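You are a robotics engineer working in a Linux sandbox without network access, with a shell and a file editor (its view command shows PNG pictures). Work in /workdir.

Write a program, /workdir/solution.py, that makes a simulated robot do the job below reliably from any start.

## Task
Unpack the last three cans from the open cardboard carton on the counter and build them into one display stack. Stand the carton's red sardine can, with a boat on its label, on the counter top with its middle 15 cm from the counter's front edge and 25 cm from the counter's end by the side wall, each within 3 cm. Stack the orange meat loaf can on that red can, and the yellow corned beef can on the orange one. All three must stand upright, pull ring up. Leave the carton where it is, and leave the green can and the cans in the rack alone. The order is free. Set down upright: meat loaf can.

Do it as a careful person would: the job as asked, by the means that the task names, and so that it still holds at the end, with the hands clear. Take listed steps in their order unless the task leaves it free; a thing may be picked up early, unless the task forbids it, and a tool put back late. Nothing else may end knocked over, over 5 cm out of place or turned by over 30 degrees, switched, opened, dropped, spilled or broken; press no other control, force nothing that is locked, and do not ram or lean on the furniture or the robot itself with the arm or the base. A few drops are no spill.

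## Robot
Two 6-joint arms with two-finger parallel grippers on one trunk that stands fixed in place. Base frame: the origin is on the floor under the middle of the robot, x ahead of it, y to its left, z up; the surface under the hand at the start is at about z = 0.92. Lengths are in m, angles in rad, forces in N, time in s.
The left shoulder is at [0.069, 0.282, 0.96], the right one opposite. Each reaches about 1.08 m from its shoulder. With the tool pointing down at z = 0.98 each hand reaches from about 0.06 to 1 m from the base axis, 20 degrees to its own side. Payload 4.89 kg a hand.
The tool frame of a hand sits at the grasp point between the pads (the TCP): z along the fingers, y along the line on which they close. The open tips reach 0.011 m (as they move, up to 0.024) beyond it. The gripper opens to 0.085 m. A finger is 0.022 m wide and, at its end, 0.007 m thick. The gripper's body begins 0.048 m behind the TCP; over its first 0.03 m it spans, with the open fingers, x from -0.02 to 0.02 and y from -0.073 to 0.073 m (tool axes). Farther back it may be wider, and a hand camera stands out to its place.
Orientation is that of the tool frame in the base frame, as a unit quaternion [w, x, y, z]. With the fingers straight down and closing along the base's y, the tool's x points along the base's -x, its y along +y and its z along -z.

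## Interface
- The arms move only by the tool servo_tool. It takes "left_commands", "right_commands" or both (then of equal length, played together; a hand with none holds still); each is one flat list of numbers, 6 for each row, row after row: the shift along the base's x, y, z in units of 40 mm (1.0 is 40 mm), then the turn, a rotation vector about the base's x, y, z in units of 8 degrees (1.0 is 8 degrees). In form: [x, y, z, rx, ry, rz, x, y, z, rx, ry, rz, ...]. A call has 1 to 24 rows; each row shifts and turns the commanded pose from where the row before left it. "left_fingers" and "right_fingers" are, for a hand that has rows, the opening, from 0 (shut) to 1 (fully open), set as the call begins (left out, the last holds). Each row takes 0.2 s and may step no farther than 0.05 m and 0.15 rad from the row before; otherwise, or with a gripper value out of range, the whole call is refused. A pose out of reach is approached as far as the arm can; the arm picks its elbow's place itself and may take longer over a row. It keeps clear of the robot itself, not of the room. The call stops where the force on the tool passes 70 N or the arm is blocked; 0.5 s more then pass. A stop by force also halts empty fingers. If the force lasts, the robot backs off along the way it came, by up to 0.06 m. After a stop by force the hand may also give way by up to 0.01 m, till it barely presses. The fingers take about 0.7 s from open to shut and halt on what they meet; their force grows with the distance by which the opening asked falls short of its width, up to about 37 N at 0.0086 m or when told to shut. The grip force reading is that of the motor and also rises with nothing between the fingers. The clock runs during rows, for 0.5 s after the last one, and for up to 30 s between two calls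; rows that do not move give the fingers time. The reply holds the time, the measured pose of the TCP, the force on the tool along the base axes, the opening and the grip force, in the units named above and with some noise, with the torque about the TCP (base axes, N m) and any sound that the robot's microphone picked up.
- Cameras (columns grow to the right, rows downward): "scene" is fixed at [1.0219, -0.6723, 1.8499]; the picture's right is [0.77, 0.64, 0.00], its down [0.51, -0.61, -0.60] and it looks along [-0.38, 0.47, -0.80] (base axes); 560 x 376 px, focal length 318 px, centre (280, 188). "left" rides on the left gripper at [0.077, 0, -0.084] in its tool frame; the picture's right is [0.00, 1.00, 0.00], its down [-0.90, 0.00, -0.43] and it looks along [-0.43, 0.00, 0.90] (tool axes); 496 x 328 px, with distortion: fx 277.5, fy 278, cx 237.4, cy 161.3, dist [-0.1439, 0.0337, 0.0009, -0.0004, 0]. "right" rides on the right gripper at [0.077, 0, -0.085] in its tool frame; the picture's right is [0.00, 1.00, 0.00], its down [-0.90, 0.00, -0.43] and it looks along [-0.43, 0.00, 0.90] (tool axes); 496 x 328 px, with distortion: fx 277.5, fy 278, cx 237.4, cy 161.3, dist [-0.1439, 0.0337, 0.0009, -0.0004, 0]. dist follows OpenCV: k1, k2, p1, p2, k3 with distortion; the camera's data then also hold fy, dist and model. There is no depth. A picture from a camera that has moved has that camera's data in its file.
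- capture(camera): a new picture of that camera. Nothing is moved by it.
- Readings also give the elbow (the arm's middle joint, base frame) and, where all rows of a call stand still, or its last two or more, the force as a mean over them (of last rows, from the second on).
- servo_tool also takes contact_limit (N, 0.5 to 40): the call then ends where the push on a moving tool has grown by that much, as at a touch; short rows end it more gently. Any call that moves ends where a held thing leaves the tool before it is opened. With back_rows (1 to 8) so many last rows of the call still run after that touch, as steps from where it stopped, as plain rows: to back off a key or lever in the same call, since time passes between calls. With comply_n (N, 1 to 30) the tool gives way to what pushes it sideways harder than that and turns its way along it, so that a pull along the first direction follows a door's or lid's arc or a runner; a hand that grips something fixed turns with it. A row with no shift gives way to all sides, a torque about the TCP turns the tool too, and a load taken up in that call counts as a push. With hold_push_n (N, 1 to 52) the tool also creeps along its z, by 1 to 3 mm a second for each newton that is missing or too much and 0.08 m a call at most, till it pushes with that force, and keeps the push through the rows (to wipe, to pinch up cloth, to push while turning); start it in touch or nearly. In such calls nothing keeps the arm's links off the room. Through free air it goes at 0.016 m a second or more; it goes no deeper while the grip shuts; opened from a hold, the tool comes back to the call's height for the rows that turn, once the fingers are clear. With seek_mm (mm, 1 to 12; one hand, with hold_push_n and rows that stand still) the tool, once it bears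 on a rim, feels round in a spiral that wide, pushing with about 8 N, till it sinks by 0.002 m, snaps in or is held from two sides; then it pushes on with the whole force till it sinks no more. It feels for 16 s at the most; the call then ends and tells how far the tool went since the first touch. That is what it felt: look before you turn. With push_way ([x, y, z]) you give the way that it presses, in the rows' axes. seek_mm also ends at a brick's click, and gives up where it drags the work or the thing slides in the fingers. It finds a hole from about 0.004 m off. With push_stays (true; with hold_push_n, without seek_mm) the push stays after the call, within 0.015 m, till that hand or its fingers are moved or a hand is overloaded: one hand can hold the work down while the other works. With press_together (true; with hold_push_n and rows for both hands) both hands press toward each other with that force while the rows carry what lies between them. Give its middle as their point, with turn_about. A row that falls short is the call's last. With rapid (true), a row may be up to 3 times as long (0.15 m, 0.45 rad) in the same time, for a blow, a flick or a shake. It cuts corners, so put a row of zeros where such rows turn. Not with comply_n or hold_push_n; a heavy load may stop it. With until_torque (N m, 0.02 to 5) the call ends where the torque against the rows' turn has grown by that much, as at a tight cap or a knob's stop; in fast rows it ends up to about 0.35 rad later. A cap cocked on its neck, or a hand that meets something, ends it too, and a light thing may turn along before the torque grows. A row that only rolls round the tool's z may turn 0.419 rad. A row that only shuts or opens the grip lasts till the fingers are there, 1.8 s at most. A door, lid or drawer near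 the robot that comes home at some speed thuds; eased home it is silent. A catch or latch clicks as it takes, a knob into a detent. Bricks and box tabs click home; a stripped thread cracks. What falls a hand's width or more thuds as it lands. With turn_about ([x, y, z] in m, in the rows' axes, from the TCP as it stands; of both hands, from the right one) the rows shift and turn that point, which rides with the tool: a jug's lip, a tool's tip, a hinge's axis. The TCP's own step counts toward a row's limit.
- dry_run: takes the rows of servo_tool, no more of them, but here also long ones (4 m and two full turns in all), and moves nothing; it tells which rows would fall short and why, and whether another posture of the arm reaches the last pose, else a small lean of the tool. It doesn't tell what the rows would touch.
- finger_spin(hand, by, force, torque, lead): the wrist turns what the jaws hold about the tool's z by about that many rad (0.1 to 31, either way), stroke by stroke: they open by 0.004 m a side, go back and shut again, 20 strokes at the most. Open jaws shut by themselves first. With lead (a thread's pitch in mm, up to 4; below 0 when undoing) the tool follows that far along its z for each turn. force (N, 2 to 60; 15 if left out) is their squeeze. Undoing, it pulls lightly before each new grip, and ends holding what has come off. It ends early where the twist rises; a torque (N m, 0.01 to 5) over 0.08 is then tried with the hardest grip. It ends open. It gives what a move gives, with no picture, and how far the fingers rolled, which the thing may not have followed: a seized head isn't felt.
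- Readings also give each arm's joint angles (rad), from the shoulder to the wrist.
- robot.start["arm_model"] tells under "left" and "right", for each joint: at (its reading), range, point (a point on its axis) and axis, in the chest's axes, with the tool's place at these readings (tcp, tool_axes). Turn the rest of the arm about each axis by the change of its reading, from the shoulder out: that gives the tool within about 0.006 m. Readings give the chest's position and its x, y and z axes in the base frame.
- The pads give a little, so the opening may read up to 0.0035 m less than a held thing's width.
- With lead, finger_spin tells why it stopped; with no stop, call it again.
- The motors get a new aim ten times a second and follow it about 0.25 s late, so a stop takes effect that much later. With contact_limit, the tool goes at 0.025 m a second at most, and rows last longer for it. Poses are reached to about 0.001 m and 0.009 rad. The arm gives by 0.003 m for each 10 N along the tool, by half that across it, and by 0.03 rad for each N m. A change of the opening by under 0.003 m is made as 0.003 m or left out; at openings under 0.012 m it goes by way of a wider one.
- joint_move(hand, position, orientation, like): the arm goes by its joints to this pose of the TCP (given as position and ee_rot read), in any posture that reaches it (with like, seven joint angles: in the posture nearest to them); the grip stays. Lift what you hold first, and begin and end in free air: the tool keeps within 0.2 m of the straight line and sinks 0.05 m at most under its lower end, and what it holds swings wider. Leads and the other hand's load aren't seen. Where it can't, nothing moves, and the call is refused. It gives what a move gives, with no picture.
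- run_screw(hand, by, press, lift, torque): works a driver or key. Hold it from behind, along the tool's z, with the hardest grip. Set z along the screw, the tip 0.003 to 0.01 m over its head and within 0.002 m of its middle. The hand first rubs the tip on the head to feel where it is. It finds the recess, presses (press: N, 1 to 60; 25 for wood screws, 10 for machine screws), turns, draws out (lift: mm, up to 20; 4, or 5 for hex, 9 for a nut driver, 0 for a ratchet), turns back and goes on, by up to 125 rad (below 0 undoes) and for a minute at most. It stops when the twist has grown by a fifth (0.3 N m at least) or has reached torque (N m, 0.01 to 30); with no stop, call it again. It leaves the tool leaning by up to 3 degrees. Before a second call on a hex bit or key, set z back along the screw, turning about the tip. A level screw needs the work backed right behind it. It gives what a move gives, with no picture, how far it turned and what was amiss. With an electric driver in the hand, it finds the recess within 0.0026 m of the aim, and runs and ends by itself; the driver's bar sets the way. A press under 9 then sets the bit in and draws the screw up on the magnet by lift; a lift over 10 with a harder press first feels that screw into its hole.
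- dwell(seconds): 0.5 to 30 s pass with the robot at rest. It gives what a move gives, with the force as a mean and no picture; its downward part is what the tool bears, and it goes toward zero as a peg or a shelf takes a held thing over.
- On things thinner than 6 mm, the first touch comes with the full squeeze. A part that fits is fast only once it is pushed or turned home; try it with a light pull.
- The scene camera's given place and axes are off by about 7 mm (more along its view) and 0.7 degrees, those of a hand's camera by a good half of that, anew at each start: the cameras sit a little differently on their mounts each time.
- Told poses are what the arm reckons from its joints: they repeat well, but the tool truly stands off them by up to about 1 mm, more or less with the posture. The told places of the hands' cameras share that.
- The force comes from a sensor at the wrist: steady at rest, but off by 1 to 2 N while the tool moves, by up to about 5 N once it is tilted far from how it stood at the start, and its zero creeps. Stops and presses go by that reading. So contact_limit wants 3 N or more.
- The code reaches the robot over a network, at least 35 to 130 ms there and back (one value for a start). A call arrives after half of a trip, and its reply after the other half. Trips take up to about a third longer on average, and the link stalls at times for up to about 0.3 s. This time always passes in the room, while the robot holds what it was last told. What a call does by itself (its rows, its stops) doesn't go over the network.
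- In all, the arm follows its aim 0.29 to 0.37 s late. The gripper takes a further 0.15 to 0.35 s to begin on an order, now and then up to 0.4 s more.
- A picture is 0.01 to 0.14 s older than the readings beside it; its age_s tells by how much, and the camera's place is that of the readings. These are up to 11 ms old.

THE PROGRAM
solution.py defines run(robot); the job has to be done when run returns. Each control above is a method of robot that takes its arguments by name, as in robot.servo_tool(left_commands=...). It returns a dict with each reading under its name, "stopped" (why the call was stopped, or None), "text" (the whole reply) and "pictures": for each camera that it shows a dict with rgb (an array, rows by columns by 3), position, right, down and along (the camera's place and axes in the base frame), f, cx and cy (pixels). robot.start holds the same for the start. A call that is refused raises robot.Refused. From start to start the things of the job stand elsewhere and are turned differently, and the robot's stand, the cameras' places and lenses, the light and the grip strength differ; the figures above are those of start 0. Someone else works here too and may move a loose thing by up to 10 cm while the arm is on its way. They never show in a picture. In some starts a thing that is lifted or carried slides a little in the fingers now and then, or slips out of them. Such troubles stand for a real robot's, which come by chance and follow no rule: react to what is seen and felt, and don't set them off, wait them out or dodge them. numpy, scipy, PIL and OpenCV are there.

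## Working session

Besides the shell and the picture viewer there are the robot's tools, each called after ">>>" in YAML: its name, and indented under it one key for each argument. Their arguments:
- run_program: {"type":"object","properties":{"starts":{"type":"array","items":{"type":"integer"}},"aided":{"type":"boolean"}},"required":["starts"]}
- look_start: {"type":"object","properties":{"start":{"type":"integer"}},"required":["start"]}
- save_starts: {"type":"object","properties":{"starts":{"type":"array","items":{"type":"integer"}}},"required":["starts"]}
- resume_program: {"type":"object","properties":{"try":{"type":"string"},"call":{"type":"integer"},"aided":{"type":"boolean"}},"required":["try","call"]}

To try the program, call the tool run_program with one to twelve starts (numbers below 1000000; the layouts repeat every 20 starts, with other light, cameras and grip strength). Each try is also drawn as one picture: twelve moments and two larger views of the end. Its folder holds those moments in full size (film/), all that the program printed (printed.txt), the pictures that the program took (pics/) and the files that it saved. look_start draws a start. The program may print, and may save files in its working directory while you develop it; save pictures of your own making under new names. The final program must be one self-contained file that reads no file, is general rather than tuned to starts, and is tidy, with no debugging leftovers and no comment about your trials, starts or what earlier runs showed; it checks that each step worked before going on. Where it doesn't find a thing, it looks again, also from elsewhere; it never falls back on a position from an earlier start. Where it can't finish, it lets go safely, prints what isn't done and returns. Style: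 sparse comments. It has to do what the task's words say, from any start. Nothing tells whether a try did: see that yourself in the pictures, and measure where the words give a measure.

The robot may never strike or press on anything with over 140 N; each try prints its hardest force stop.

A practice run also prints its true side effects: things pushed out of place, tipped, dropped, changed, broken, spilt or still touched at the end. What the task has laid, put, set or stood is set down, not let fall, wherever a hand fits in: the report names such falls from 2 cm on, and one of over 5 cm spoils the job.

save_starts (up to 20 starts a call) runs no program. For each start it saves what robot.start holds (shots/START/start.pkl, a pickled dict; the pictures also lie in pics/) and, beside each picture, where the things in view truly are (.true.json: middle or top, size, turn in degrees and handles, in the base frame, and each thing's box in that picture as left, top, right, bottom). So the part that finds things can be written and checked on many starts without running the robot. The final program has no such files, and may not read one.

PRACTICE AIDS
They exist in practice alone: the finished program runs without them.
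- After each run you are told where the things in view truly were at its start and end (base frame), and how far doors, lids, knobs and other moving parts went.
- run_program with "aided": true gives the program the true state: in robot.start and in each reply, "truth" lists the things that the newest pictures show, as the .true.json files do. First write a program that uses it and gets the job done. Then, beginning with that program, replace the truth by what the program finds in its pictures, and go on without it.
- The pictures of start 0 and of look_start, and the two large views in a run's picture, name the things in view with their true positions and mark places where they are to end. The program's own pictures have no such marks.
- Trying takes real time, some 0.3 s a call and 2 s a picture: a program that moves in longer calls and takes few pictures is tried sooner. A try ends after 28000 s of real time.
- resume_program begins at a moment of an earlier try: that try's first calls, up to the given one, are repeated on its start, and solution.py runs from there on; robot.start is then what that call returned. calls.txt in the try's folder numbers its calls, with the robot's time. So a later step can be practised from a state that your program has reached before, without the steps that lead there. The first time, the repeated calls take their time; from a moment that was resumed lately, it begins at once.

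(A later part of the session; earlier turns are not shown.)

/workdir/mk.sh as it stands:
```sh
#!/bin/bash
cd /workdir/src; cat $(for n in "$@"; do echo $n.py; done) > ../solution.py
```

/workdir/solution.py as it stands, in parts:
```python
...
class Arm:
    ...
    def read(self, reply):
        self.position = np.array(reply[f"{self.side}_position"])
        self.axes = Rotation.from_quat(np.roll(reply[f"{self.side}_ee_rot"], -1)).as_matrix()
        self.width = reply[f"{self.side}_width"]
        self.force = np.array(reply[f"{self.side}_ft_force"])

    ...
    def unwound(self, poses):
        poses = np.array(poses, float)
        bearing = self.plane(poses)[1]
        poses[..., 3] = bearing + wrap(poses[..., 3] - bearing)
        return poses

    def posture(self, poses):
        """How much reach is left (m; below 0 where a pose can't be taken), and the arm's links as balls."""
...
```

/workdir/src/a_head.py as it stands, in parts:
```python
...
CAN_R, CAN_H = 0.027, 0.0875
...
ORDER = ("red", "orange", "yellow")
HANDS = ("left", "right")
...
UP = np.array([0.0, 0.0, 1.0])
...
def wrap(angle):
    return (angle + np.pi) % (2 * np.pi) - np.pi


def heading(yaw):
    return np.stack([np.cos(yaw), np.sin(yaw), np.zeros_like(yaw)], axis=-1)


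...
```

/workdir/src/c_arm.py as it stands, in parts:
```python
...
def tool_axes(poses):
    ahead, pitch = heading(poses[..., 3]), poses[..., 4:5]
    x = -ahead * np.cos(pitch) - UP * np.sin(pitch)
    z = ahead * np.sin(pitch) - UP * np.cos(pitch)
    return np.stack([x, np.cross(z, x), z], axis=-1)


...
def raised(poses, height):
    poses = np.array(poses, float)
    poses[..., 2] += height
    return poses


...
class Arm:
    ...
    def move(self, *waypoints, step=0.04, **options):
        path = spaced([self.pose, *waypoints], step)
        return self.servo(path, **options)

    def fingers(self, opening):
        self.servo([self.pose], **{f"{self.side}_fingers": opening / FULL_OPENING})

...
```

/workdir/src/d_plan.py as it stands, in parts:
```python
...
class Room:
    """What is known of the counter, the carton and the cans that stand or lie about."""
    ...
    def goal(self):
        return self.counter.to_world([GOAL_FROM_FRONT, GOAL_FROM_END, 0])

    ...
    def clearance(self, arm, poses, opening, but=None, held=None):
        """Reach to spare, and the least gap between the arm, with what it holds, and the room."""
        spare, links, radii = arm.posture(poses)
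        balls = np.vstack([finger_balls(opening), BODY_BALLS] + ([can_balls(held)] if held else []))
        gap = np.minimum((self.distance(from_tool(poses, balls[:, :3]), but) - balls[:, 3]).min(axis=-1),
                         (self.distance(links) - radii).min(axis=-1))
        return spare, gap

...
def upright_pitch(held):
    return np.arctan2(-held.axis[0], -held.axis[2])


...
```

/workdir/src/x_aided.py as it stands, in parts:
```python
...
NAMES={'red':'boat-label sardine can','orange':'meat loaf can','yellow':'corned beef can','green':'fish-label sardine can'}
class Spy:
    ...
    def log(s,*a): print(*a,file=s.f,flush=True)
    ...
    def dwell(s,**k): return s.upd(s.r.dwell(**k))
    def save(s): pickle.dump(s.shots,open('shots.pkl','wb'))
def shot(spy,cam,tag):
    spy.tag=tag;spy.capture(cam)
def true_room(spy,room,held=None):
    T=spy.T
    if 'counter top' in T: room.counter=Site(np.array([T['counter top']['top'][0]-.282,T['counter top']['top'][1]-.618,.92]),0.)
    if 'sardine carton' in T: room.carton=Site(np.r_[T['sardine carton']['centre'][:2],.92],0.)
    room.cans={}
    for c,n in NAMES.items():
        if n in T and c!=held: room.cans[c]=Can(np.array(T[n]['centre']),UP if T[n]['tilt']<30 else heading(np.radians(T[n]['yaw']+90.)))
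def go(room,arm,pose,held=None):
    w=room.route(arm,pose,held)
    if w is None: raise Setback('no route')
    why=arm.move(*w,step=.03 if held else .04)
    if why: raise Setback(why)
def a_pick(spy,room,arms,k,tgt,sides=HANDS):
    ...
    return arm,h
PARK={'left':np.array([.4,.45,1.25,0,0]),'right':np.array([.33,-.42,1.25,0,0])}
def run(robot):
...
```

>>> run_program:
  starts: [0,2,3,5,6,7]
  aided: true

```text
start 0: the program ran to its end; ended at 37 s after 39 calls; force stops 0; side effects: none; picture: runs/005_start0/film.png
truly, at the start (base frame, m): boat-label sardine can middle [0.708, 0.075, 0.968], turned -90.0 degrees; counter top top [0.72, 0.15, 0.92], turned -90.0 degrees; meat loaf can middle [0.648, 0.15, 0.968], turned -90.0 degrees; corned beef can middle [0.708, 0.225, 0.968], turned -90.0 degrees; sardine carton left flap middle [0.678, 0.321, 1.017], turned to 186.0 degrees (shut 0.0, open 194.0); sardine carton front flap middle [0.566, 0.15, 0.983], turned to 248.0 degrees (shut 0.0, open 252.0); sardine carton right flap middle [0.678, -0.021, 1.017], turned to 186.0 degrees (shut 0.0, open 194.0); sardine carton middle [0.678, 0.15, 0.97], turned -90.0 degrees; cloth drawer middle [0.598, -0.141, 0.848], slid to 0.0 (shut 0.0, open 0.28); card drawer middle [0.598, 0.432, 0.848], slid to 0.0 (shut 0.0, open 0.28)
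truly, at the end (base frame, m): boat-label sardine can middle [0.708, 0.075, 0.968], turned -90.0 degrees; counter top top [0.72, 0.15, 0.92], turned -90.0 degrees; meat loaf can middle [0.648, 0.15, 0.968], turned -90.0 degrees; corned beef can middle [0.708, 0.225, 0.968], turned -90.0 degrees; sardine carton front flap middle [0.566, 0.15, 0.983], turned to 248.0 degrees (shut 0.0, open 252.0); sardine carton back flap middle [0.818, 0.15, 1.016], turned to 192.1 degrees (shut 0.0, open 196.0); sardine carton left flap middle [0.678, 0.321, 1.017], turned to 186.0 degrees (shut 0.0, open 194.0); sardine carton middle [0.678, 0.15, 0.97], turned -90.0 degrees; sardine carton right flap middle [0.678, -0.021, 1.017], turned to 186.0 degrees (shut 0.0, open 194.0); fish-label sardine can middle [0.828, -0.18, 0.964], turned -90.0 degrees; price card middle [0.78, -0.35, 0.92], turned -82.0 degrees; cloth drawer middle [0.598, -0.141, 0.848], slid to 0.0 (shut 0.0, open 0.28)
truly, parts that move: sardine carton left flap turns from 0 (shut) to 194 (open) degrees: 186 at the start, 186 to 186 on the way, 186 at the end; sardine carton front flap turns from 0 (shut) to 252 (open) degrees: 248 at the start, 248 to 248 on the way, 248 at the end; sardine carton right flap turns from 0 (shut) to 194 (open) degrees: 186 at the start, 186 to 186 on the way, 186 at the end; cloth drawer slides from 0 (shut) to 280 (open) mm: 0 at the start, 0 to 0 on the way, 0 at the end; card drawer slides from 0 (shut) to 280 (open) mm: 0 at the start, 0 to 0 on the way, 0 at the end; sardine carton back flap turns from 0 (shut) to 196 (open) degrees: 192.1 at the start, 192.1 to 192.1 on the way, 192.1 at the end
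setback red no route [0.6601 0.16   1.2202] -> [0.708, 0.075, 0.968] 0
setback red no route [0.6602 0.16   1.22  ] -> [0.708, 0.075, 0.968] 0
setback red no route [0.6602 0.16   1.22  ] -> [0.708, 0.075, 0.968] 0
setback red no route [0.6602 0.16   1.22  ] -> [0.708, 0.075, 0.968] 0
setback red no route [0.6602 0.16   1.22  ] -> [0.708, 0.075, 0.968] 0
setback red no route [0.6602 0.16   1.22  ] -> [0.708, 0.075, 0.968] 0
setback red no route [0.6602 0.16   1.22  ] -> [0.708, 0.075, 0.968] 0
setback red no route [0.6602 0.16   1.22  ] -> [0.708, 0.075, 0.968] 0

start 2: the program ran to its end; ended at 36 s after 39 calls; force stops 0; side effects: none; picture: runs/005_start2/film.png
truly, at the start (base frame, m): boat-label sardine can middle [0.7, 0.084, 0.968], turned -90.0 degrees; counter top top [0.72, 0.15, 0.92], turned -90.0 degrees; meat loaf can middle [0.64, 0.159, 0.968], turned -90.0 degrees; corned beef can middle [0.7, 0.234, 0.968], turned -90.0 degrees; sardine carton front flap middle [0.558, 0.159, 0.983], turned to 248.0 degrees (shut 0.0, open 252.0); sardine carton right flap middle [0.67, -0.012, 1.017], turned to 186.0 degrees (shut 0.0, open 194.0); sardine carton left flap middle [0.67, 0.33, 1.017], turned to 186.0 degrees (shut 0.0, open 194.0); sardine carton middle [0.67, 0.159, 0.97], turned -90.0 degrees; cloth drawer middle [0.598, -0.141, 0.848], slid to 0.0 (shut 0.0, open 0.28); sardine carton back flap middle [0.81, 0.159, 1.016], turned to 192.1 degrees (shut 0.0, open 196.0); fish-label sardine can middle [0.82, -0.171, 0.964], turned -90.0 degrees
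truly, at the end (base frame, m): boat-label sardine can middle [0.7, 0.084, 0.968], turned -90.0 degrees; counter top top [0.72, 0.15, 0.92], turned -90.0 degrees; meat loaf can middle [0.64, 0.159, 0.968], turned -90.0 degrees; corned beef can middle [0.7, 0.234, 0.968], turned -90.0 degrees; sardine carton back flap middle [0.81, 0.159, 1.016], turned to 192.1 degrees (shut 0.0, open 196.0); sardine carton front flap middle [0.558, 0.159, 0.983], turned to 248.0 degrees (shut 0.0, open 252.0); sardine carton left flap middle [0.67, 0.33, 1.017], turned to 186.0 degrees (shut 0.0, open 194.0); sardine carton right flap middle [0.67, -0.012, 1.017], turned to 186.0 degrees (shut 0.0, open 194.0); sardine carton middle [0.67, 0.159, 0.97], turned -90.0 degrees; fish-label sardine can middle [0.82, -0.171, 0.964], turned -90.0 degrees; price card middle [0.78, -0.35, 0.92], turned -82.0 degrees
truly, parts that move: sardine carton front flap turns from 0 (shut) to 252 (open) degrees: 248 at the start, 248 to 248 on the way, 248 at the end; sardine carton right flap turns from 0 (shut) to 194 (open) degrees: 186 at the start, 186 to 186 on the way, 186 at the end; sardine carton left flap turns from 0 (shut) to 194 (open) degrees: 186 at the start, 186 to 186 on the way, 186 at the end; cloth drawer slides from 0 (shut) to 280 (open) mm: 0 at the start, 0 to 0 on the way, 0 at the end; sardine carton back flap turns from 0 (shut) to 196 (open) degrees: 192.1 at the start, 192.1 to 192.1 on the way, 192.1 at the end
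setback red no route [0.6599 0.1597 1.2196] -> [0.7, 0.084, 0.968] 0
setback red no route [0.6597 0.1599 1.2195] -> [0.7, 0.084, 0.968] 0
setback red no route [0.6597 0.1599 1.2195] -> [0.7, 0.084, 0.968] 0
setback red no route [0.6597 0.1599 1.2195] -> [0.7, 0.084, 0.968] 0
setback red no route [0.6597 0.1599 1.2195] -> [0.7, 0.084, 0.968] 0
setback red no route [0.6597 0.1599 1.2195] -> [0.7, 0.084, 0.968] 0
setback red no route [0.6597 0.1599 1.2195] -> [0.7, 0.084, 0.968] 0
setback red no route [0.6597 0.1599 1.2195] -> [0.7, 0.084, 0.968] 0

start 3: the program ran to its end; ended at 36 s after 39 calls; force stops 0; side effects: none; picture: runs/005_start3/film.png
truly, at the start (base frame, m): boat-label sardine can middle [0.7, 0.143, 0.968], turned -90.0 degrees; counter top top [0.72, 0.2, 0.92], turned -90.0 degrees; meat loaf can middle [0.64, 0.218, 0.968], turned -90.0 degrees; corned beef can middle [0.7, 0.293, 0.968], turned -90.0 degrees; sardine carton front flap middle [0.558, 0.218, 0.983], turned to 248.0 degrees (shut 0.0, open 252.0); sardine carton left flap middle [0.67, 0.389, 1.017], turned to 186.0 degrees (shut 0.0, open 194.0); sardine carton right flap middle [0.67, 0.047, 1.017], turned to 186.0 degrees (shut 0.0, open 194.0); sardine carton middle [0.67, 0.218, 0.97], turned -90.0 degrees; cloth drawer middle [0.598, -0.091, 0.848], slid to 0.0 (shut 0.0, open 0.28)
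truly, at the end (base frame, m): boat-label sardine can middle [0.7, 0.143, 0.968], turned -90.0 degrees; counter top top [0.72, 0.2, 0.92], turned -90.0 degrees; meat loaf can middle [0.64, 0.218, 0.968], turned -90.0 degrees; corned beef can middle [0.7, 0.293, 0.968], turned -90.0 degrees; sardine carton right flap middle [0.67, 0.047, 1.017], turned to 186.0 degrees (shut 0.0, open 194.0); sardine carton back flap middle [0.81, 0.218, 1.016], turned to 192.1 degrees (shut 0.0, open 196.0); sardine carton front flap middle [0.558, 0.218, 0.983], turned to 248.0 degrees (shut 0.0, open 252.0); sardine carton middle [0.67, 0.218, 0.97], turned -90.0 degrees; sardine carton left flap middle [0.67, 0.389, 1.017], turned to 186.0 degrees (shut 0.0, open 194.0); fish-label sardine can middle [0.82, -0.112, 0.964], turned -90.0 degrees; price card middle [0.78, -0.3, 0.92], turned -82.0 degrees; cloth drawer middle [0.598, -0.091, 0.848], slid to 0.0 (shut 0.0, open 0.28)
truly, parts that move: sardine carton front flap turns from 0 (shut) to 252 (open) degrees: 248 at the start, 248 to 248 on the way, 248 at the end; sardine carton left flap turns from 0 (shut) to 194 (open) degrees: 186 at the start, 186 to 186 on the way, 186 at the end; sardine carton right flap turns from 0 (shut) to 194 (open) degrees: 186 at the start, 186 to 186 on the way, 186 at the end; cloth drawer slides from 0 (shut) to 280 (open) mm: 0 at the start, 0 to 0 on the way, 0 at the end; sardine carton back flap turns from 0 (shut) to 196 (open) degrees: 192.1 at the start, 192.1 to 192.1 on the way, 192.1 at the end
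setback red no route [0.6595 0.1594 1.2199] -> [0.7, 0.143, 0.968] 0
setback red no route [0.6598 0.1599 1.2198] -> [0.7, 0.143, 0.968] 0
setback red no route [0.6598 0.1599 1.2198] -> [0.7, 0.143, 0.968] 0
setback red no route [0.6598 0.1599 1.2198] -> [0.7, 0.143, 0.968] 0
setback red no route [0.6598 0.1599 1.2198] -> [0.7, 0.143, 0.968] 0
setback red no route [0.6598 0.1599 1.2198] -> [0.7, 0.143, 0.968] 0
setback red no route [0.6598 0.1599 1.2198] -> [0.7, 0.143, 0.968] 0
setback red no route [0.6598 0.1599 1.2198] -> [0.7, 0.143, 0.968] 0

start 5: the program ran to its end; ended at 35 s after 39 calls; force stops 0; side effects: none; picture: runs/005_start5/film.png
truly, at the start (base frame, m): boat-label sardine can middle [0.71, 0.025, 0.968], turned -90.0 degrees; counter top top [0.72, 0.1, 0.92], turned -90.0 degrees; meat loaf can middle [0.65, 0.1, 0.968], turned -90.0 degrees; corned beef can middle [0.71, 0.175, 0.968], turned -90.0 degrees; sardine carton front flap middle [0.568, 0.1, 0.983], turned to 248.0 degrees (shut 0.0, open 252.0); sardine carton left flap middle [0.68, 0.27, 1.017], turned to 186.0 degrees (shut 0.0, open 194.0); sardine carton middle [0.68, 0.1, 0.97], turned -90.0 degrees; sardine carton right flap middle [0.68, -0.071, 1.017], turned to 186.0 degrees (shut 0.0, open 194.0); sardine carton back flap middle [0.82, 0.1, 1.016], turned to 192.1 degrees (shut 0.0, open 196.0); card drawer middle [0.598, 0.382, 0.848], slid to 0.0 (shut 0.0, open 0.28)
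truly, at the end (base frame, m): boat-label sardine can middle [0.71, 0.025, 0.968], turned -90.0 degrees; counter top top [0.72, 0.1, 0.92], turned -90.0 degrees; meat loaf can middle [0.65, 0.1, 0.968], turned -90.0 degrees; corned beef can middle [0.71, 0.175, 0.968], turned -90.0 degrees; sardine carton left flap middle [0.68, 0.27, 1.017], turned to 186.0 degrees (shut 0.0, open 194.0); sardine carton front flap middle [0.568, 0.1, 0.983], turned to 248.0 degrees (shut 0.0, open 252.0); sardine carton back flap middle [0.82, 0.1, 1.016], turned to 192.1 degrees (shut 0.0, open 196.0); sardine carton middle [0.68, 0.1, 0.97], turned -90.0 degrees; sardine carton right flap middle [0.68, -0.071, 1.017], turned to 186.0 degrees (shut 0.0, open 194.0); fish-label sardine can middle [0.83, -0.23, 0.964], turned -90.0 degrees; price card middle [0.78, -0.4, 0.92], turned -82.0 degrees; cloth drawer middle [0.598, -0.191, 0.848], slid to 0.0 (shut 0.0, open 0.28)
truly, parts that move: sardine carton front flap turns from 0 (shut) to 252 (open) degrees: 248 at the start, 248 to 248 on the way, 248 at the end; sardine carton left flap turns from 0 (shut) to 194 (open) degrees: 186 at the start, 186 to 186 on the way, 186 at the end; sardine carton right flap turns from 0 (shut) to 194 (open) degrees: 186 at the start, 186 to 186 on the way, 186 at the end; sardine carton back flap turns from 0 (shut) to 196 (open) degrees: 192.1 at the start, 192.1 to 192.1 on the way, 192.1 at the end; card drawer slides from 0 (shut) to 280 (open) mm: 0 at the start, 0 to 0 on the way, 0 at the end; cloth drawer slides from 0 (shut) to 280 (open) mm: 0 at the start, 0 to 0 on the way, 0 at the end
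setback red no route [0.6601 0.1602 1.2203] -> [0.71, 0.025, 0.968] 0
setback red no route [0.6603 0.1603 1.22  ] -> [0.71, 0.025, 0.968] 0
setback red no route [0.6603 0.1603 1.22  ] -> [0.71, 0.025, 0.968] 0
setback red no route [0.6603 0.1603 1.22  ] -> [0.71, 0.025, 0.968] 0
setback red no route [0.6603 0.1603 1.22  ] -> [0.71, 0.025, 0.968] 0
setback red no route [0.6603 0.1603 1.22  ] -> [0.71, 0.025, 0.968] 0
setback red no route [0.6603 0.1603 1.22  ] -> [0.71, 0.025, 0.968] 0
setback red no route [0.6603 0.1603 1.22  ] -> [0.71, 0.025, 0.968] 0

start 6: the program ran to its end; ended at 36 s after 39 calls; force stops 0; side effects: none; picture: runs/005_start6/film.png
truly, at the start (base frame, m): boat-label sardine can middle [0.7, 0.094, 0.968], turned -90.0 degrees; counter top top [0.72, 0.15, 0.92], turned -90.0 degrees; meat loaf can middle [0.64, 0.169, 0.968], turned -90.0 degrees; corned beef can middle [0.7, 0.244, 0.968], turned -90.0 degrees; sardine carton front flap middle [0.558, 0.169, 0.983], turned to 248.0 degrees (shut 0.0, open 252.0); sardine carton left flap middle [0.67, 0.339, 1.017], turned to 186.0 degrees (shut 0.0, open 194.0); sardine carton right flap middle [0.67, -0.002, 1.017], turned to 186.0 degrees (shut 0.0, open 194.0); sardine carton middle [0.67, 0.169, 0.97], turned -90.0 degrees
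truly, at the end (base frame, m): boat-label sardine can middle [0.7, 0.094, 0.968], turned -90.0 degrees; counter top top [0.72, 0.15, 0.92], turned -90.0 degrees; meat loaf can middle [0.64, 0.169, 0.968], turned -90.0 degrees; corned beef can middle [0.7, 0.244, 0.968], turned -90.0 degrees; sardine carton back flap middle [0.81, 0.169, 1.016], turned to 192.1 degrees (shut 0.0, open 196.0); sardine carton front flap middle [0.558, 0.169, 0.983], turned to 248.0 degrees (shut 0.0, open 252.0); sardine carton right flap middle [0.67, -0.002, 1.017], turned to 186.0 degrees (shut 0.0, open 194.0); sardine carton middle [0.67, 0.169, 0.97], turned -90.0 degrees; sardine carton left flap middle [0.67, 0.339, 1.017], turned to 186.0 degrees (shut 0.0, open 194.0); fish-label sardine can middle [0.82, -0.161, 0.964], turned -90.0 degrees; price card middle [0.78, -0.35, 0.92], turned -82.0 degrees; cloth drawer middle [0.598, -0.141, 0.848], slid to 0.0 (shut 0.0, open 0.28)
truly, parts that move: sardine carton front flap turns from 0 (shut) to 252 (open) degrees: 248 at the start, 248 to 248 on the way, 248 at the end; sardine carton left flap turns from 0 (shut) to 194 (open) degrees: 186 at the start, 186 to 186 on the way, 186 at the end; sardine carton right flap turns from 0 (shut) to 194 (open) degrees: 186 at the start, 186 to 186 on the way, 186 at the end; sardine carton back flap turns from 0 (shut) to 196 (open) degrees: 192.1 at the start, 192.1 to 192.1 on the way, 192.1 at the end; cloth drawer slides from 0 (shut) to 280 (open) mm: 0 at the start, 0 to 0 on the way, 0 at the end
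setback red no route [0.66   0.1599 1.2197] -> [0.7, 0.094, 0.968] 0
setback red no route [0.6599 0.1599 1.2197] -> [0.7, 0.094, 0.968] 0
setback red no route [0.6599 0.1599 1.2198] -> [0.7, 0.094, 0.968] 0
setback red no route [0.6599 0.1599 1.2197] -> [0.7, 0.094, 0.968] 0
setback red no route [0.6599 0.1599 1.2197] -> [0.7, 0.094, 0.968] 0
setback red no route [0.6599 0.1599 1.2198] -> [0.7, 0.094, 0.968] 0
setback red no route [0.6599 0.1599 1.2198] -> [0.7, 0.094, 0.968] 0
setback red no route [0.6599 0.1599 1.2198] -> [0.7, 0.094, 0.968] 0

start 7: the program ran to its end; ended at 37 s after 39 calls; force stops 0; side effects: none; picture: runs/005_start7/film.png
truly, at the start (base frame, m): boat-label sardine can middle [0.75, 0.097, 0.968], turned -90.0 degrees; counter top top [0.77, 0.15, 0.92], turned -90.0 degrees; meat loaf can middle [0.69, 0.172, 0.968], turned -90.0 degrees; corned beef can middle [0.75, 0.247, 0.968], turned -90.0 degrees; sardine carton front flap middle [0.608, 0.172, 0.983], turned to 248.0 degrees (shut 0.0, open 252.0); sardine carton left flap middle [0.72, 0.343, 1.017], turned to 186.0 degrees (shut 0.0, open 194.0); sardine carton middle [0.72, 0.172, 0.97], turned -90.0 degrees
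truly, at the end (base frame, m): boat-label sardine can middle [0.75, 0.097, 0.968], turned -90.0 degrees; counter top top [0.77, 0.15, 0.92], turned -90.0 degrees; meat loaf can middle [0.69, 0.172, 0.968], turned -90.0 degrees; corned beef can middle [0.75, 0.247, 0.968], turned -90.0 degrees; sardine carton front flap middle [0.608, 0.172, 0.983], turned to 248.0 degrees (shut 0.0, open 252.0); sardine carton right flap middle [0.72, 0.001, 1.017], turned to 186.0 degrees (shut 0.0, open 194.0); sardine carton middle [0.72, 0.172, 0.97], turned -90.0 degrees; sardine carton left flap middle [0.72, 0.343, 1.017], turned to 186.0 degrees (shut 0.0, open 194.0); sardine carton back flap middle [0.86, 0.172, 1.016], turned to 192.1 degrees (shut 0.0, open 196.0); fish-label sardine can middle [0.87, -0.158, 0.964], turned -90.0 degrees; price card middle [0.83, -0.35, 0.92], turned -82.0 degrees; cloth drawer middle [0.648, -0.141, 0.848], slid to 0.0 (shut 0.0, open 0.28)
truly, parts that move: sardine carton front flap turns from 0 (shut) to 252 (open) degrees: 248 at the start, 248 to 248 on the way, 248 at the end; sardine carton left flap turns from 0 (shut) to 194 (open) degrees: 186 at the start, 186 to 186 on the way, 186 at the end; sardine carton right flap turns from 0 (shut) to 194 (open) degrees: 186 at the start, 186 to 186 on the way, 186 at the end; sardine carton back flap turns from 0 (shut) to 196 (open) degrees: 192.1 at the start, 192.1 to 192.1 on the way, 192.1 at the end; cloth drawer slides from 0 (shut) to 280 (open) mm: 0 at the start, 0 to 0 on the way, 0 at the end
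setback red no route [0.6594 0.1603 1.2199] -> [0.75, 0.097, 0.968] 0
setback red no route [0.6594 0.1604 1.2199] -> [0.75, 0.097, 0.968] 0
setback red no route [0.6594 0.1604 1.2199] -> [0.75, 0.097, 0.968] 0
setback red no route [0.6594 0.1604 1.2199] -> [0.75, 0.097, 0.968] 0
setback red no route [0.6594 0.1604 1.2199] -> [0.75, 0.097, 0.968] 0
setback red no route [0.6594 0.1604 1.2199] -> [0.75, 0.097, 0.968] 0
setback red no route [0.6594 0.1604 1.2199] -> [0.75, 0.097, 0.968] 0
setback red no route [0.6594 0.1604 1.2199] -> [0.75, 0.097, 0.968] 0
```

```bash
cd /workdir; cat > t2.py <<'E'
import pickle
exec(open('solution.py').read())
class R: pass
r=R();r.start=pickle.load(open('shots/0/start.pkl','rb'))
a=Arm(r,'right')
for x in (.33,.36,.39): print(x,a.posture(a.unwound(np.array([x,-.42,1.25,0,0])))[0])
E
python3 t2.py; sed -i "s/np.array(\[.33,-.42,1.25,0,0\])/np.array([.38,-.44,1.25,0,0])/" src/x_aided.py; ./mk.sh a_head c_arm d_plan x_aided
```

```text
0.33 -1.0
0.36 0.24700373265733555
0.39 0.2361247075539581
```

>>> run_program:
  starts: [0]
  aided: true

```text
start 0: the program ran to its end; ended at 95 s after 61 calls; force stops 0; side effects: none; picture: runs/006_start0/film.png
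truly, at the start (base frame, m): boat-label sardine can middle [0.708, 0.075, 0.968], turned -90.0 degrees; counter top top [0.72, 0.15, 0.92], turned -90.0 degrees; meat loaf can middle [0.648, 0.15, 0.968], turned -90.0 degrees; corned beef can middle [0.708, 0.225, 0.968], turned -90.0 degrees; sardine carton left flap middle [0.678, 0.321, 1.017], turned to 186.0 degrees (shut 0.0, open 194.0); sardine carton front flap middle [0.566, 0.15, 0.983], turned to 248.0 degrees (shut 0.0, open 252.0); sardine carton right flap middle [0.678, -0.021, 1.017], turned to 186.0 degrees (shut 0.0, open 194.0); sardine carton middle [0.678, 0.15, 0.97], turned -90.0 degrees; cloth drawer middle [0.598, -0.141, 0.848], slid to 0.0 (shut 0.0, open 0.28); card drawer middle [0.598, 0.432, 0.848], slid to 0.0 (shut 0.0, open 0.28)
truly, at the end (base frame, m): boat-label sardine can middle [0.588, -0.218, 0.964], turned -100.0 degrees; counter top top [0.72, 0.15, 0.92], turned -90.0 degrees; meat loaf can middle [0.588, -0.217, 1.051], turned -40.0 degrees; corned beef can middle [0.589, -0.219, 1.139], turned 136.0 degrees; sardine carton right flap middle [0.678, -0.021, 1.017], turned to 186.0 degrees (shut 0.0, open 194.0); fish-label sardine can middle [0.828, -0.18, 0.964], turned -90.0 degrees; cloth drawer middle [0.598, -0.141, 0.848], slid to 0.0 (shut 0.0, open 0.28); price card middle [0.78, -0.35, 0.92], turned -82.0 degrees; sardine carton front flap middle [0.567, 0.15, 0.983], turned to 248.0 degrees (shut 0.0, open 252.0); price card middle [0.89, -0.34, 0.92], turned -96.0 degrees
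truly, parts that move: sardine carton left flap turns from 0 (shut) to 194 (open) degrees: 186 at the start, 186 to 186 on the way, 186 at the end; sardine carton front flap turns from 0 (shut) to 252 (open) degrees: 248 at the start, 248 to 248 on the way, 248 at the end; sardine carton right flap turns from 0 (shut) to 194 (open) degrees: 186 at the start, 186 to 186 on the way, 186 at the end; cloth drawer slides from 0 (shut) to 280 (open) mm: 0 at the start, 0 to 0 on the way, 0 at the end; card drawer slides from 0 (shut) to 280 (open) mm: 0 at the start, 0 to 0 on the way, 0 at the end; sardine carton back flap turns from 0 (shut) to 196 (open) degrees: 192.1 at the start, 192.1 to 192.1 on the way, 192.1 at the end
```

>>> run_program:
  starts: [2,3,5,6,7,8,9,10]
  aided: true

```text
start 2: the program ran to its end; ended at 109 s after 73 calls; force stops 0; side effects: none; picture: runs/007_start2/film.png
truly, at the start (base frame, m): boat-label sardine can middle [0.7, 0.084, 0.968], turned -90.0 degrees; counter top top [0.72, 0.15, 0.92], turned -90.0 degrees; meat loaf can middle [0.64, 0.159, 0.968], turned -90.0 degrees; corned beef can middle [0.7, 0.234, 0.968], turned -90.0 degrees; sardine carton front flap middle [0.558, 0.159, 0.983], turned to 248.0 degrees (shut 0.0, open 252.0); sardine carton right flap middle [0.67, -0.012, 1.017], turned to 186.0 degrees (shut 0.0, open 194.0); sardine carton left flap middle [0.67, 0.33, 1.017], turned to 186.0 degrees (shut 0.0, open 194.0); sardine carton middle [0.67, 0.159, 0.97], turned -90.0 degrees; cloth drawer middle [0.598, -0.141, 0.848], slid to 0.0 (shut 0.0, open 0.28); sardine carton back flap middle [0.81, 0.159, 1.016], turned to 192.1 degrees (shut 0.0, open 196.0); fish-label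 sardine can middle [0.82, -0.171, 0.964], turned -90.0 degrees
truly, at the end (base frame, m): boat-label sardine can middle [0.589, -0.219, 0.964], turned -100.0 degrees; counter top top [0.72, 0.15, 0.92], turned -90.0 degrees; meat loaf can middle [0.589, -0.218, 1.051], turned -42.0 degrees; corned beef can middle [0.589, -0.216, 1.139], turned 133.0 degrees; sardine carton right flap middle [0.67, -0.011, 1.017], turned to 186.1 degrees (shut 0.0, open 194.0); fish-label sardine can middle [0.82, -0.171, 0.964], turned -90.0 degrees; cloth drawer middle [0.598, -0.141, 0.848], slid to 0.0 (shut 0.0, open 0.28); price card middle [0.78, -0.35, 0.92], turned -82.0 degrees; price card middle [0.89, -0.34, 0.92], turned -96.0 degrees; sardine carton front flap middle [0.559, 0.159, 0.983], turned to 248.0 degrees (shut 0.0, open 252.0)
truly, parts that move: sardine carton front flap turns from 0 (shut) to 252 (open) degrees: 248 at the start, 248 to 248 on the way, 248 at the end; sardine carton right flap turns from 0 (shut) to 194 (open) degrees: 186 at the start, 186 to 186.1 on the way, 186.1 at the end; sardine carton left flap turns from 0 (shut) to 194 (open) degrees: 186 at the start, 186 to 186.1 on the way, 186.1 at the end; cloth drawer slides from 0 (shut) to 280 (open) mm: 0 at the start, 0 to 0 on the way, 0 at the end; sardine carton back flap turns from 0 (shut) to 196 (open) degrees: 192.1 at the start, 192.1 to 192.2 on the way, 192.2 at the end
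SLID orange [-0.001 -0.     0.006] 1
setback yellow stopped in row 6 (left hand): the held thing left the tool;  [0.7008 0.2334 1.1296] -> [0.691, 0.232, 0.968] 0
SLID yellow [-0.002 -0.     0.004] 0

start 3: the program ran to its end; ended at 88 s after 60 calls; force stops 0; side effects: none; picture: runs/007_start3/film.png
truly, at the start (base frame, m): boat-label sardine can middle [0.7, 0.143, 0.968], turned -90.0 degrees; counter top top [0.72, 0.2, 0.92], turned -90.0 degrees; meat loaf can middle [0.64, 0.218, 0.968], turned -90.0 degrees; corned beef can middle [0.7, 0.293, 0.968], turned -90.0 degrees; sardine carton front flap middle [0.558, 0.218, 0.983], turned to 248.0 degrees (shut 0.0, open 252.0); sardine carton left flap middle [0.67, 0.389, 1.017], turned to 186.0 degrees (shut 0.0, open 194.0); sardine carton right flap middle [0.67, 0.047, 1.017], turned to 186.0 degrees (shut 0.0, open 194.0); sardine carton middle [0.67, 0.218, 0.97], turned -90.0 degrees; cloth drawer middle [0.598, -0.091, 0.848], slid to 0.0 (shut 0.0, open 0.28)
truly, at the end (base frame, m): boat-label sardine can middle [0.589, -0.169, 0.964], turned -95.0 degrees; counter top top [0.72, 0.2, 0.92], turned -90.0 degrees; meat loaf can middle [0.589, -0.168, 1.051], turned -130.0 degrees; corned beef can middle [0.589, -0.167, 1.139], turned -153.0 degrees; sardine carton right flap middle [0.67, 0.048, 1.017], turned to 186.0 degrees (shut 0.0, open 194.0); fish-label sardine can middle [0.82, -0.112, 0.964], turned -90.0 degrees; cloth drawer middle [0.598, -0.091, 0.848], slid to 0.0 (shut 0.0, open 0.28); price card middle [0.78, -0.3, 0.92], turned -82.0 degrees; price card middle [0.89, -0.29, 0.92], turned -96.0 degrees
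truly, parts that move: sardine carton front flap turns from 0 (shut) to 252 (open) degrees: 248 at the start, 248 to 248 on the way, 248 at the end; sardine carton left flap turns from 0 (shut) to 194 (open) degrees: 186 at the start, 186 to 186 on the way, 186 at the end; sardine carton right flap turns from 0 (shut) to 194 (open) degrees: 186 at the start, 186 to 186 on the way, 186 at the end; cloth drawer slides from 0 (shut) to 280 (open) mm: 0 at the start, 0 to 0 on the way, 0 at the end; sardine carton back flap turns from 0 (shut) to 196 (open) degrees: 192.1 at the start, 192.1 to 192.1 on the way, 192.1 at the end
SLID yellow [-0.004  0.     0.008] 1

start 5: the program ran to its end; ended at 107 s after 74 calls; force stops 0; side effects: none; picture: runs/007_start5/film.png
truly, at the start (base frame, m): boat-label sardine can middle [0.71, 0.025, 0.968], turned -90.0 degrees; counter top top [0.72, 0.1, 0.92], turned -90.0 degrees; meat loaf can middle [0.65, 0.1, 0.968], turned -90.0 degrees; corned beef can middle [0.71, 0.175, 0.968], turned -90.0 degrees; sardine carton front flap middle [0.568, 0.1, 0.983], turned to 248.0 degrees (shut 0.0, open 252.0); sardine carton left flap middle [0.68, 0.27, 1.017], turned to 186.0 degrees (shut 0.0, open 194.0); sardine carton middle [0.68, 0.1, 0.97], turned -90.0 degrees; sardine carton right flap middle [0.68, -0.071, 1.017], turned to 186.0 degrees (shut 0.0, open 194.0); sardine carton back flap middle [0.82, 0.1, 1.016], turned to 192.1 degrees (shut 0.0, open 196.0); card drawer middle [0.598, 0.382, 0.848], slid to 0.0 (shut 0.0, open 0.28)
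truly, at the end (base frame, m): boat-label sardine can middle [0.589, -0.268, 0.964], turned -90.0 degrees; counter top top [0.72, 0.1, 0.92], turned -90.0 degrees; meat loaf can middle [0.589, -0.267, 1.051], turned -55.0 degrees; corned beef can middle [0.589, -0.267, 1.139], turned -87.0 degrees; sardine carton right flap middle [0.68, -0.071, 1.017], turned to 186.0 degrees (shut 0.0, open 194.0); fish-label sardine can middle [0.83, -0.23, 0.964], turned -90.0 degrees; price card middle [0.78, -0.4, 0.92], turned -82.0 degrees; sardine carton left flap middle [0.68, 0.27, 1.017], turned to 186.0 degrees (shut 0.0, open 194.0); sardine carton front flap middle [0.569, 0.1, 0.983], turned to 248.0 degrees (shut 0.0, open 252.0); price card middle [0.89, -0.39, 0.92], turned -96.0 degrees
truly, parts that move: sardine carton front flap turns from 0 (shut) to 252 (open) degrees: 248 at the start, 248 to 248 on the way, 248 at the end; sardine carton left flap turns from 0 (shut) to 194 (open) degrees: 186 at the start, 186 to 186 on the way, 186 at the end; sardine carton right flap turns from 0 (shut) to 194 (open) degrees: 186 at the start, 186 to 186 on the way, 186 at the end; sardine carton back flap turns from 0 (shut) to 196 (open) degrees: 192.1 at the start, 192.1 to 192.1 on the way, 192.1 at the end; card drawer slides from 0 (shut) to 280 (open) mm: 0 at the start, 0 to 0 on the way, 0 at the end; cloth drawer slides from 0 (shut) to 280 (open) mm: 0 at the start, 0 to 0 on the way, 0 at the end
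setback red stopped in row 14 (left hand): the held thing left the tool; [ 0.5698 -0.2213  1.0303] -> [0.595, -0.215, 0.964] 0

start 6: the program ran to its end; ended at 94 s after 61 calls; force stops 0; side effects: none; picture: runs/007_start6/film.png
truly, at the start (base frame, m): boat-label sardine can middle [0.7, 0.094, 0.968], turned -90.0 degrees; counter top top [0.72, 0.15, 0.92], turned -90.0 degrees; meat loaf can middle [0.64, 0.169, 0.968], turned -90.0 degrees; corned beef can middle [0.7, 0.244, 0.968], turned -90.0 degrees; sardine carton front flap middle [0.558, 0.169, 0.983], turned to 248.0 degrees (shut 0.0, open 252.0); sardine carton left flap middle [0.67, 0.339, 1.017], turned to 186.0 degrees (shut 0.0, open 194.0); sardine carton right flap middle [0.67, -0.002, 1.017], turned to 186.0 degrees (shut 0.0, open 194.0); sardine carton middle [0.67, 0.169, 0.97], turned -90.0 degrees
truly, at the end (base frame, m): boat-label sardine can middle [0.589, -0.219, 0.964], turned -100.0 degrees; counter top top [0.72, 0.15, 0.92], turned -90.0 degrees; meat loaf can middle [0.589, -0.219, 1.051], turned -40.0 degrees; corned beef can middle [0.589, -0.221, 1.139], turned 140.0 degrees; sardine carton right flap middle [0.67, -0.002, 1.017], turned to 186.0 degrees (shut 0.0, open 194.0); fish-label sardine can middle [0.82, -0.161, 0.964], turned -90.0 degrees; price card middle [0.78, -0.35, 0.92], turned -82.0 degrees; cloth drawer middle [0.598, -0.141, 0.848], slid to 0.0 (shut 0.0, open 0.28); price card middle [0.89, -0.34, 0.92], turned -96.0 degrees
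truly, parts that move: sardine carton front flap turns from 0 (shut) to 252 (open) degrees: 248 at the start, 248 to 248 on the way, 248 at the end; sardine carton left flap turns from 0 (shut) to 194 (open) degrees: 186 at the start, 186 to 186 on the way, 186 at the end; sardine carton right flap turns from 0 (shut) to 194 (open) degrees: 186 at the start, 186 to 186 on the way, 186 at the end; sardine carton back flap turns from 0 (shut) to 196 (open) degrees: 192.1 at the start, 192.1 to 192.1 on the way, 192.1 at the end; cloth drawer slides from 0 (shut) to 280 (open) mm: 0 at the start, 0 to 0 on the way, 0 at the end

start 7: the program ran to its end; ended at 96 s after 61 calls; force stops 0; side effects: none; picture: runs/007_start7/film.png
truly, at the start (base frame, m): boat-label sardine can middle [0.75, 0.097, 0.968], turned -90.0 degrees; counter top top [0.77, 0.15, 0.92], turned -90.0 degrees; meat loaf can middle [0.69, 0.172, 0.968], turned -90.0 degrees; corned beef can middle [0.75, 0.247, 0.968], turned -90.0 degrees; sardine carton front flap middle [0.608, 0.172, 0.983], turned to 248.0 degrees (shut 0.0, open 252.0); sardine carton left flap middle [0.72, 0.343, 1.017], turned to 186.0 degrees (shut 0.0, open 194.0); sardine carton middle [0.72, 0.172, 0.97], turned -90.0 degrees
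truly, at the end (base frame, m): boat-label sardine can middle [0.639, -0.217, 0.964], turned -100.0 degrees; counter top top [0.77, 0.15, 0.92], turned -90.0 degrees; meat loaf can middle [0.639, -0.218, 1.051], turned -40.0 degrees; corned beef can middle [0.639, -0.215, 1.139], turned 150.0 degrees; sardine carton right flap middle [0.72, 0.002, 1.017], turned to 186.0 degrees (shut 0.0, open 194.0); fish-label sardine can middle [0.87, -0.158, 0.964], turned -90.0 degrees; cloth drawer middle [0.648, -0.141, 0.848], slid to 0.0 (shut 0.0, open 0.28); price card middle [0.83, -0.35, 0.92], turned -82.0 degrees; price card middle [0.94, -0.34, 0.92], turned -96.0 degrees
truly, parts that move: sardine carton front flap turns from 0 (shut) to 252 (open) degrees: 248 at the start, 248 to 248 on the way, 248 at the end; sardine carton left flap turns from 0 (shut) to 194 (open) degrees: 186 at the start, 186 to 186 on the way, 186 at the end; sardine carton right flap turns from 0 (shut) to 194 (open) degrees: 186 at the start, 186 to 186 on the way, 186 at the end; sardine carton back flap turns from 0 (shut) to 196 (open) degrees: 192.1 at the start, 192.1 to 192.1 on the way, 192.1 at the end; cloth drawer slides from 0 (shut) to 280 (open) mm: 0 at the start, 0 to 0 on the way, 0 at the end

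start 8: the program ran to its end; ended at 109 s after 73 calls; force stops 0; side effects: none; picture: runs/007_start8/film.png
truly, at the start (base frame, m): boat-label sardine can middle [0.7, 0.09, 0.968], turned -90.0 degrees; counter top top [0.72, 0.15, 0.92], turned -90.0 degrees; meat loaf can middle [0.64, 0.165, 0.968], turned -90.0 degrees; corned beef can middle [0.7, 0.24, 0.968], turned -90.0 degrees; sardine carton left flap middle [0.67, 0.335, 1.017], turned to 186.0 degrees (shut 0.0, open 194.0); sardine carton front flap middle [0.558, 0.165, 0.983], turned to 248.0 degrees (shut 0.0, open 252.0); sardine carton right flap middle [0.67, -0.006, 1.017], turned to 186.0 degrees (shut 0.0, open 194.0); sardine carton middle [0.67, 0.165, 0.97], turned -90.0 degrees
truly, at the end (base frame, m): boat-label sardine can middle [0.589, -0.219, 0.964], turned -100.0 degrees; counter top top [0.72, 0.15, 0.92], turned -90.0 degrees; meat loaf can middle [0.59, -0.22, 1.051], turned -40.0 degrees; corned beef can middle [0.589, -0.22, 1.139], turned 144.0 degrees; sardine carton right flap middle [0.67, -0.006, 1.017], turned to 186.1 degrees (shut 0.0, open 194.0); fish-label sardine can middle [0.82, -0.165, 0.964], turned -90.0 degrees; price card middle [0.78, -0.35, 0.92], turned -82.0 degrees; cloth drawer middle [0.598, -0.141, 0.848], slid to 0.0 (shut 0.0, open 0.28); price card middle [0.89, -0.34, 0.92], turned -96.0 degrees
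truly, parts that move: sardine carton left flap turns from 0 (shut) to 194 (open) degrees: 186 at the start, 186 to 186.1 on the way, 186.1 at the end; sardine carton front flap turns from 0 (shut) to 252 (open) degrees: 248 at the start, 248 to 248 on the way, 248 at the end; sardine carton right flap turns from 0 (shut) to 194 (open) degrees: 186 at the start, 186 to 186.1 on the way, 186.1 at the end; sardine carton back flap turns from 0 (shut) to 196 (open) degrees: 192.1 at the start, 192.1 to 192.1 on the way, 192.1 at the end; cloth drawer slides from 0 (shut) to 280 (open) mm: 0 at the start, 0 to 0 on the way, 0 at the end; card drawer slides from 0 (shut) to 280 (open) mm: 0 at the start, 0 to 0 on the way, 0 at the end
setback orange stopped in row 6 (left hand): the held thing left the tool;  [0.6392 0.1663 1.1308] -> [0.655, 0.161, 0.968] 0

start 9: the program ran to its end; ended at 44 s after 28 calls; force stops 0; side effects: none; picture: runs/007_start9/film.png
truly, at the start (base frame, m): boat-label sardine can middle [0.71, 0.125, 0.968], turned -90.0 degrees; counter top top [0.72, 0.2, 0.92], turned -90.0 degrees; meat loaf can middle [0.65, 0.2, 0.968], turned -90.0 degrees; corned beef can middle [0.71, 0.275, 0.968], turned -90.0 degrees; sardine carton front flap middle [0.568, 0.2, 0.983], turned to 248.0 degrees (shut 0.0, open 252.0); sardine carton right flap middle [0.68, 0.029, 1.017], turned to 186.0 degrees (shut 0.0, open 194.0); sardine carton left flap middle [0.68, 0.37, 1.017], turned to 186.0 degrees (shut 0.0, open 194.0); sardine carton middle [0.68, 0.2, 0.97], turned -90.0 degrees
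truly, at the end (base frame, m): boat-label sardine can middle [0.545, -0.096, 0.964], turned -137.0 degrees; counter top top [0.72, 0.2, 0.92], turned -90.0 degrees; meat loaf can middle [0.65, 0.2, 0.968], turned -90.0 degrees; corned beef can middle [0.71, 0.275, 0.968], turned -90.0 degrees; sardine carton right flap middle [0.68, 0.029, 1.017], turned to 186.0 degrees (shut 0.0, open 194.0); cloth drawer middle [0.598, -0.091, 0.848], slid to 0.0 (shut 0.0, open 0.28); fish-label sardine can middle [0.83, -0.13, 0.964], turned -90.0 degrees; price card middle [0.78, -0.3, 0.92], turned -82.0 degrees; sardine carton front flap middle [0.568, 0.2, 0.983], turned to 248.0 degrees (shut 0.0, open 252.0); sardine carton middle [0.68, 0.2, 0.97], turned -90.0 degrees
truly, parts that move: sardine carton front flap turns from 0 (shut) to 252 (open) degrees: 248 at the start, 248 to 248 on the way, 248 at the end; sardine carton right flap turns from 0 (shut) to 194 (open) degrees: 186 at the start, 186 to 186 on the way, 186 at the end; sardine carton left flap turns from 0 (shut) to 194 (open) degrees: 186 at the start, 186 to 186 on the way, 186 at the end; sardine carton back flap turns from 0 (shut) to 196 (open) degrees: 192.1 at the start, 192.1 to 192.1 on the way, 192.1 at the end; cloth drawer slides from 0 (shut) to 280 (open) mm: 0 at the start, 0 to 0 on the way, 0 at the end
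setback red stopped in row 14 (left hand): the held thing left the tool; [ 0.5715 -0.1226  1.0389] -> [0.572, -0.105, 0.97] 22

start 10: the program crashed; ended at 28 s after 21 calls; force stops 0; side effects: red front tipped; boat-label sardine can was let fall 4 cm into its place; picture: runs/007_start10/film.png
truly, at the start (base frame, m): boat-label sardine can middle [0.65, 0.043, 0.968], turned -90.0 degrees; counter top top [0.67, 0.1, 0.92], turned -90.0 degrees; meat loaf can middle [0.59, 0.118, 0.968], turned -90.0 degrees; corned beef can middle [0.65, 0.193, 0.968], turned -90.0 degrees; sardine carton left flap middle [0.62, 0.289, 1.017], turned to 186.0 degrees (shut 0.0, open 194.0); sardine carton front flap middle [0.508, 0.118, 0.983], turned to 248.0 degrees (shut 0.0, open 252.0); sardine carton middle [0.62, 0.118, 0.97], turned -90.0 degrees; sardine carton back flap middle [0.76, 0.118, 1.016], turned to 192.1 degrees (shut 0.0, open 196.0); card drawer middle [0.548, 0.382, 0.848], slid to 0.0 (shut 0.0, open 0.28); sardine carton right flap middle [0.62, -0.053, 1.017], turned to 186.0 degrees (shut 0.0, open 194.0)
truly, at the end (base frame, m): boat-label sardine can middle [0.621, -0.253, 0.947], turned -136.0 degrees; counter top top [0.67, 0.1, 0.92], turned -90.0 degrees; meat loaf can middle [0.59, 0.118, 0.968], turned -90.0 degrees; corned beef can middle [0.65, 0.193, 0.968], turned -90.0 degrees; sardine carton right flap middle [0.62, -0.053, 1.017], turned to 186.0 degrees (shut 0.0, open 194.0); cloth drawer middle [0.548, -0.191, 0.848], slid to 0.0 (shut 0.0, open 0.28); fish-label sardine can middle [0.77, -0.212, 0.964], turned -90.0 degrees; price card middle [0.73, -0.4, 0.92], turned -82.0 degrees; sardine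 carton front flap middle [0.508, 0.118, 0.983], turned to 248.0 degrees (shut 0.0, open 252.0); sardine carton middle [0.62, 0.118, 0.97], turned -90.0 degrees; price card middle [0.84, -0.39, 0.92], turned -96.0 degrees; sardine carton back flap middle [0.76, 0.118, 1.016], turned to 192.1 degrees (shut 0.0, open 196.0); crossed-out price card middle [0.92, -0.27, 0.92], turned -94.0 degrees
truly, parts that move: sardine carton left flap turns from 0 (shut) to 194 (open) degrees: 186 at the start, 186 to 186 on the way, 186 at the end; sardine carton front flap turns from 0 (shut) to 252 (open) degrees: 248 at the start, 248 to 248 on the way, 248 at the end; sardine carton back flap turns from 0 (shut) to 196 (open) degrees: 192.1 at the start, 192.1 to 192.1 on the way, 192.1 at the end; card drawer slides from 0 (shut) to 280 (open) mm: 0 at the start, 0 to 0 on the way, 0 at the end; sardine carton right flap turns from 0 (shut) to 194 (open) degrees: 186 at the start, 186 to 186 on the way, 186 at the end; cloth drawer slides from 0 (shut) to 280 (open) mm: 0 at the start, 0 to 0 on the way, 0 at the end
setback red stopped in row 12 (left hand): the held thing left the tool; [ 0.5298 -0.2182  1.1157] -> [0.621, -0.253, 0.947] 90
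Traceback (most recent call last):
  File "solution.py", line 479, in run
    go(room,arm,look,h);shot(spy,arm.side,'look')
    ~~^^^^^^^^^^^^^^^^^
  File "solution.py", line 440, in go
    if why: raise Setback(why)
            ^^^^^^^^^^^^^^^^^^
<run_path>.Setback: stopped in row 12 (left hand): the held thing left the tool; the commanded pose is now the measured one

During handling of the above exception, another exception occurred:

Traceback (most recent call last):
  File "solution.py", line 497, in run
    go(room,L,np.array([t['centre'][0]+dx,t['centre'][1]+dy,1.18,yaw,0]));shot(spy,'left','lying')
    ~~^^^^^^^^^^^^^^^^^^^^^^^^^^^^^^^^^^^^^^^^^^^^^^^^^^^^^^^^^^^^^^^^^^^
  File "solution.py", line 438, in go
    if w is None: raise Setback('no route')
                  ^^^^^^^^^^^^^^^^^^^^^^^^^
<run_path>.Setback: no route
```

```bash
cd /workdir; cat > src/x_topple.py <<'E'

def run(robot):
    spy=Spy(robot);room=Room();arms=[Arm(spy,h) for h in HANDS];L,Rr=arms
    rng=np.random.default_rng(int(abs(robot.start['pictures']['scene']['position'][0])*1e4)+int(robot.start['pictures']['left']['rgb'].sum()%1000))
    dirs={};spy.extra={'dirs':dirs}
    def tryshot(arm,pose,tag):
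        try: go(room,arm,pose);shot(spy,arm.side,tag)
        except Setback as e: spy.log('skip',pose,e)
    try:
        true_room(spy,room);shot(spy,'left','start');shot(spy,'right','start')
        go(room,L,np.array([.66,.16,1.22,0,0]));shot(spy,'left','over');true_room(spy,room)
        go(room,Rr,np.r_[room.goal[:2],1.25,0,0]);shot(spy,'right','goal');true_room(spy,room)
        order=list(rng.permutation(ORDER))
        for i,k in enumerate(order):
            k=str(k);true_room(spy,room)
            if not room.cans[k].standing: continue
            spot=[room.goal+[rng.uniform(-.02,.1),rng.uniform(-.03,.03),0],room.carton.origin+[rng.uniform(-.03,0),rng.uniform(-.03,.03),.004],room.carton.origin+[rng.uniform(-.15,0),rng.uniform(.33,.4),0]][i]
            try:
                arm,h=a_pick(spy,room,arms,k,room.goal+UP*CAN_H*1.5 if i==0 else spot+UP*.15,('left',))
                opts=[]
                for _ in range(200):
                    yaw=rng.uniform(-3,3);sg=rng.choice([-1,1]);p=np.r_[0,0,0,yaw,upright_pitch(h)+sg*np.radians(50)]
                    p[:3]=spot+UP*(.058 if i!=1 else .075)-tool_axes(p)@h.centre;p=arm.unwound(p)
                    if abs(p[4])>1.1: continue
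                    sp,gap=room.clearance(arm,np.array([p,raised(p,.09)]),.075,held=h)
                    if sp.min()>0 and gap.min()>.004: opts=[p];break
                if not opts: print('no topple');arm.move(raised(arm.pose,-.05));arm.fingers(.085);arm.move(raised(arm.pose,.06));continue
                go(room,arm,raised(p,.09),h);shot(spy,'left','heldtilt');arm.move(p,step=.02)
                dirs[k]=tool_axes(p)@h.axis;spy.extra={'dirs':dict(dirs)}
            except Setback as e: print('setback',k,str(e)[:60]);arm=L
            arm.fingers(.075);arm.move(raised(arm.pose,.08));arm.fingers(.085);spy.dwell(seconds=2);true_room(spy,room)
            t=spy.T[NAMES[k]];c=np.array(t['centre']);print(k,c,t['tilt'],t['yaw'],np.degrees(np.arctan2(*dirs[k][1::-1])).round() if k in dirs else None)
            ax=np.radians(t['yaw']+90)
            tryshot(L,np.r_[c[:2]+rng.uniform(-.06,.06,2),1.2,rng.uniform(-1,.5),0],'high')
            tryshot(L,np.r_[c[:2]+rng.uniform(-.03,.03,2),1.11,rng.uniform(-2,2),-.2],'mid')
            for a in (ax,ax+np.pi): tryshot(L,np.r_[c[:2]-.06*heading(a)[:2],1.075 if i==1 else 1.04,a,0.1],'end')
            if i==0:
                go(room,L,PARK['left']);tryshot(Rr,np.r_[c[:2]+rng.uniform(-.06,.06,2),1.2,rng.uniform(-.5,.5),0],'high');tryshot(Rr,np.r_[c[:2],1.06,wrap(2*ax)/2,0.1],'mid')
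        shot(spy,'scene','end')
    finally: spy.save()
E
./mk.sh a_head c_arm d_plan x_aided x_topple
```

```text
(no output)
```

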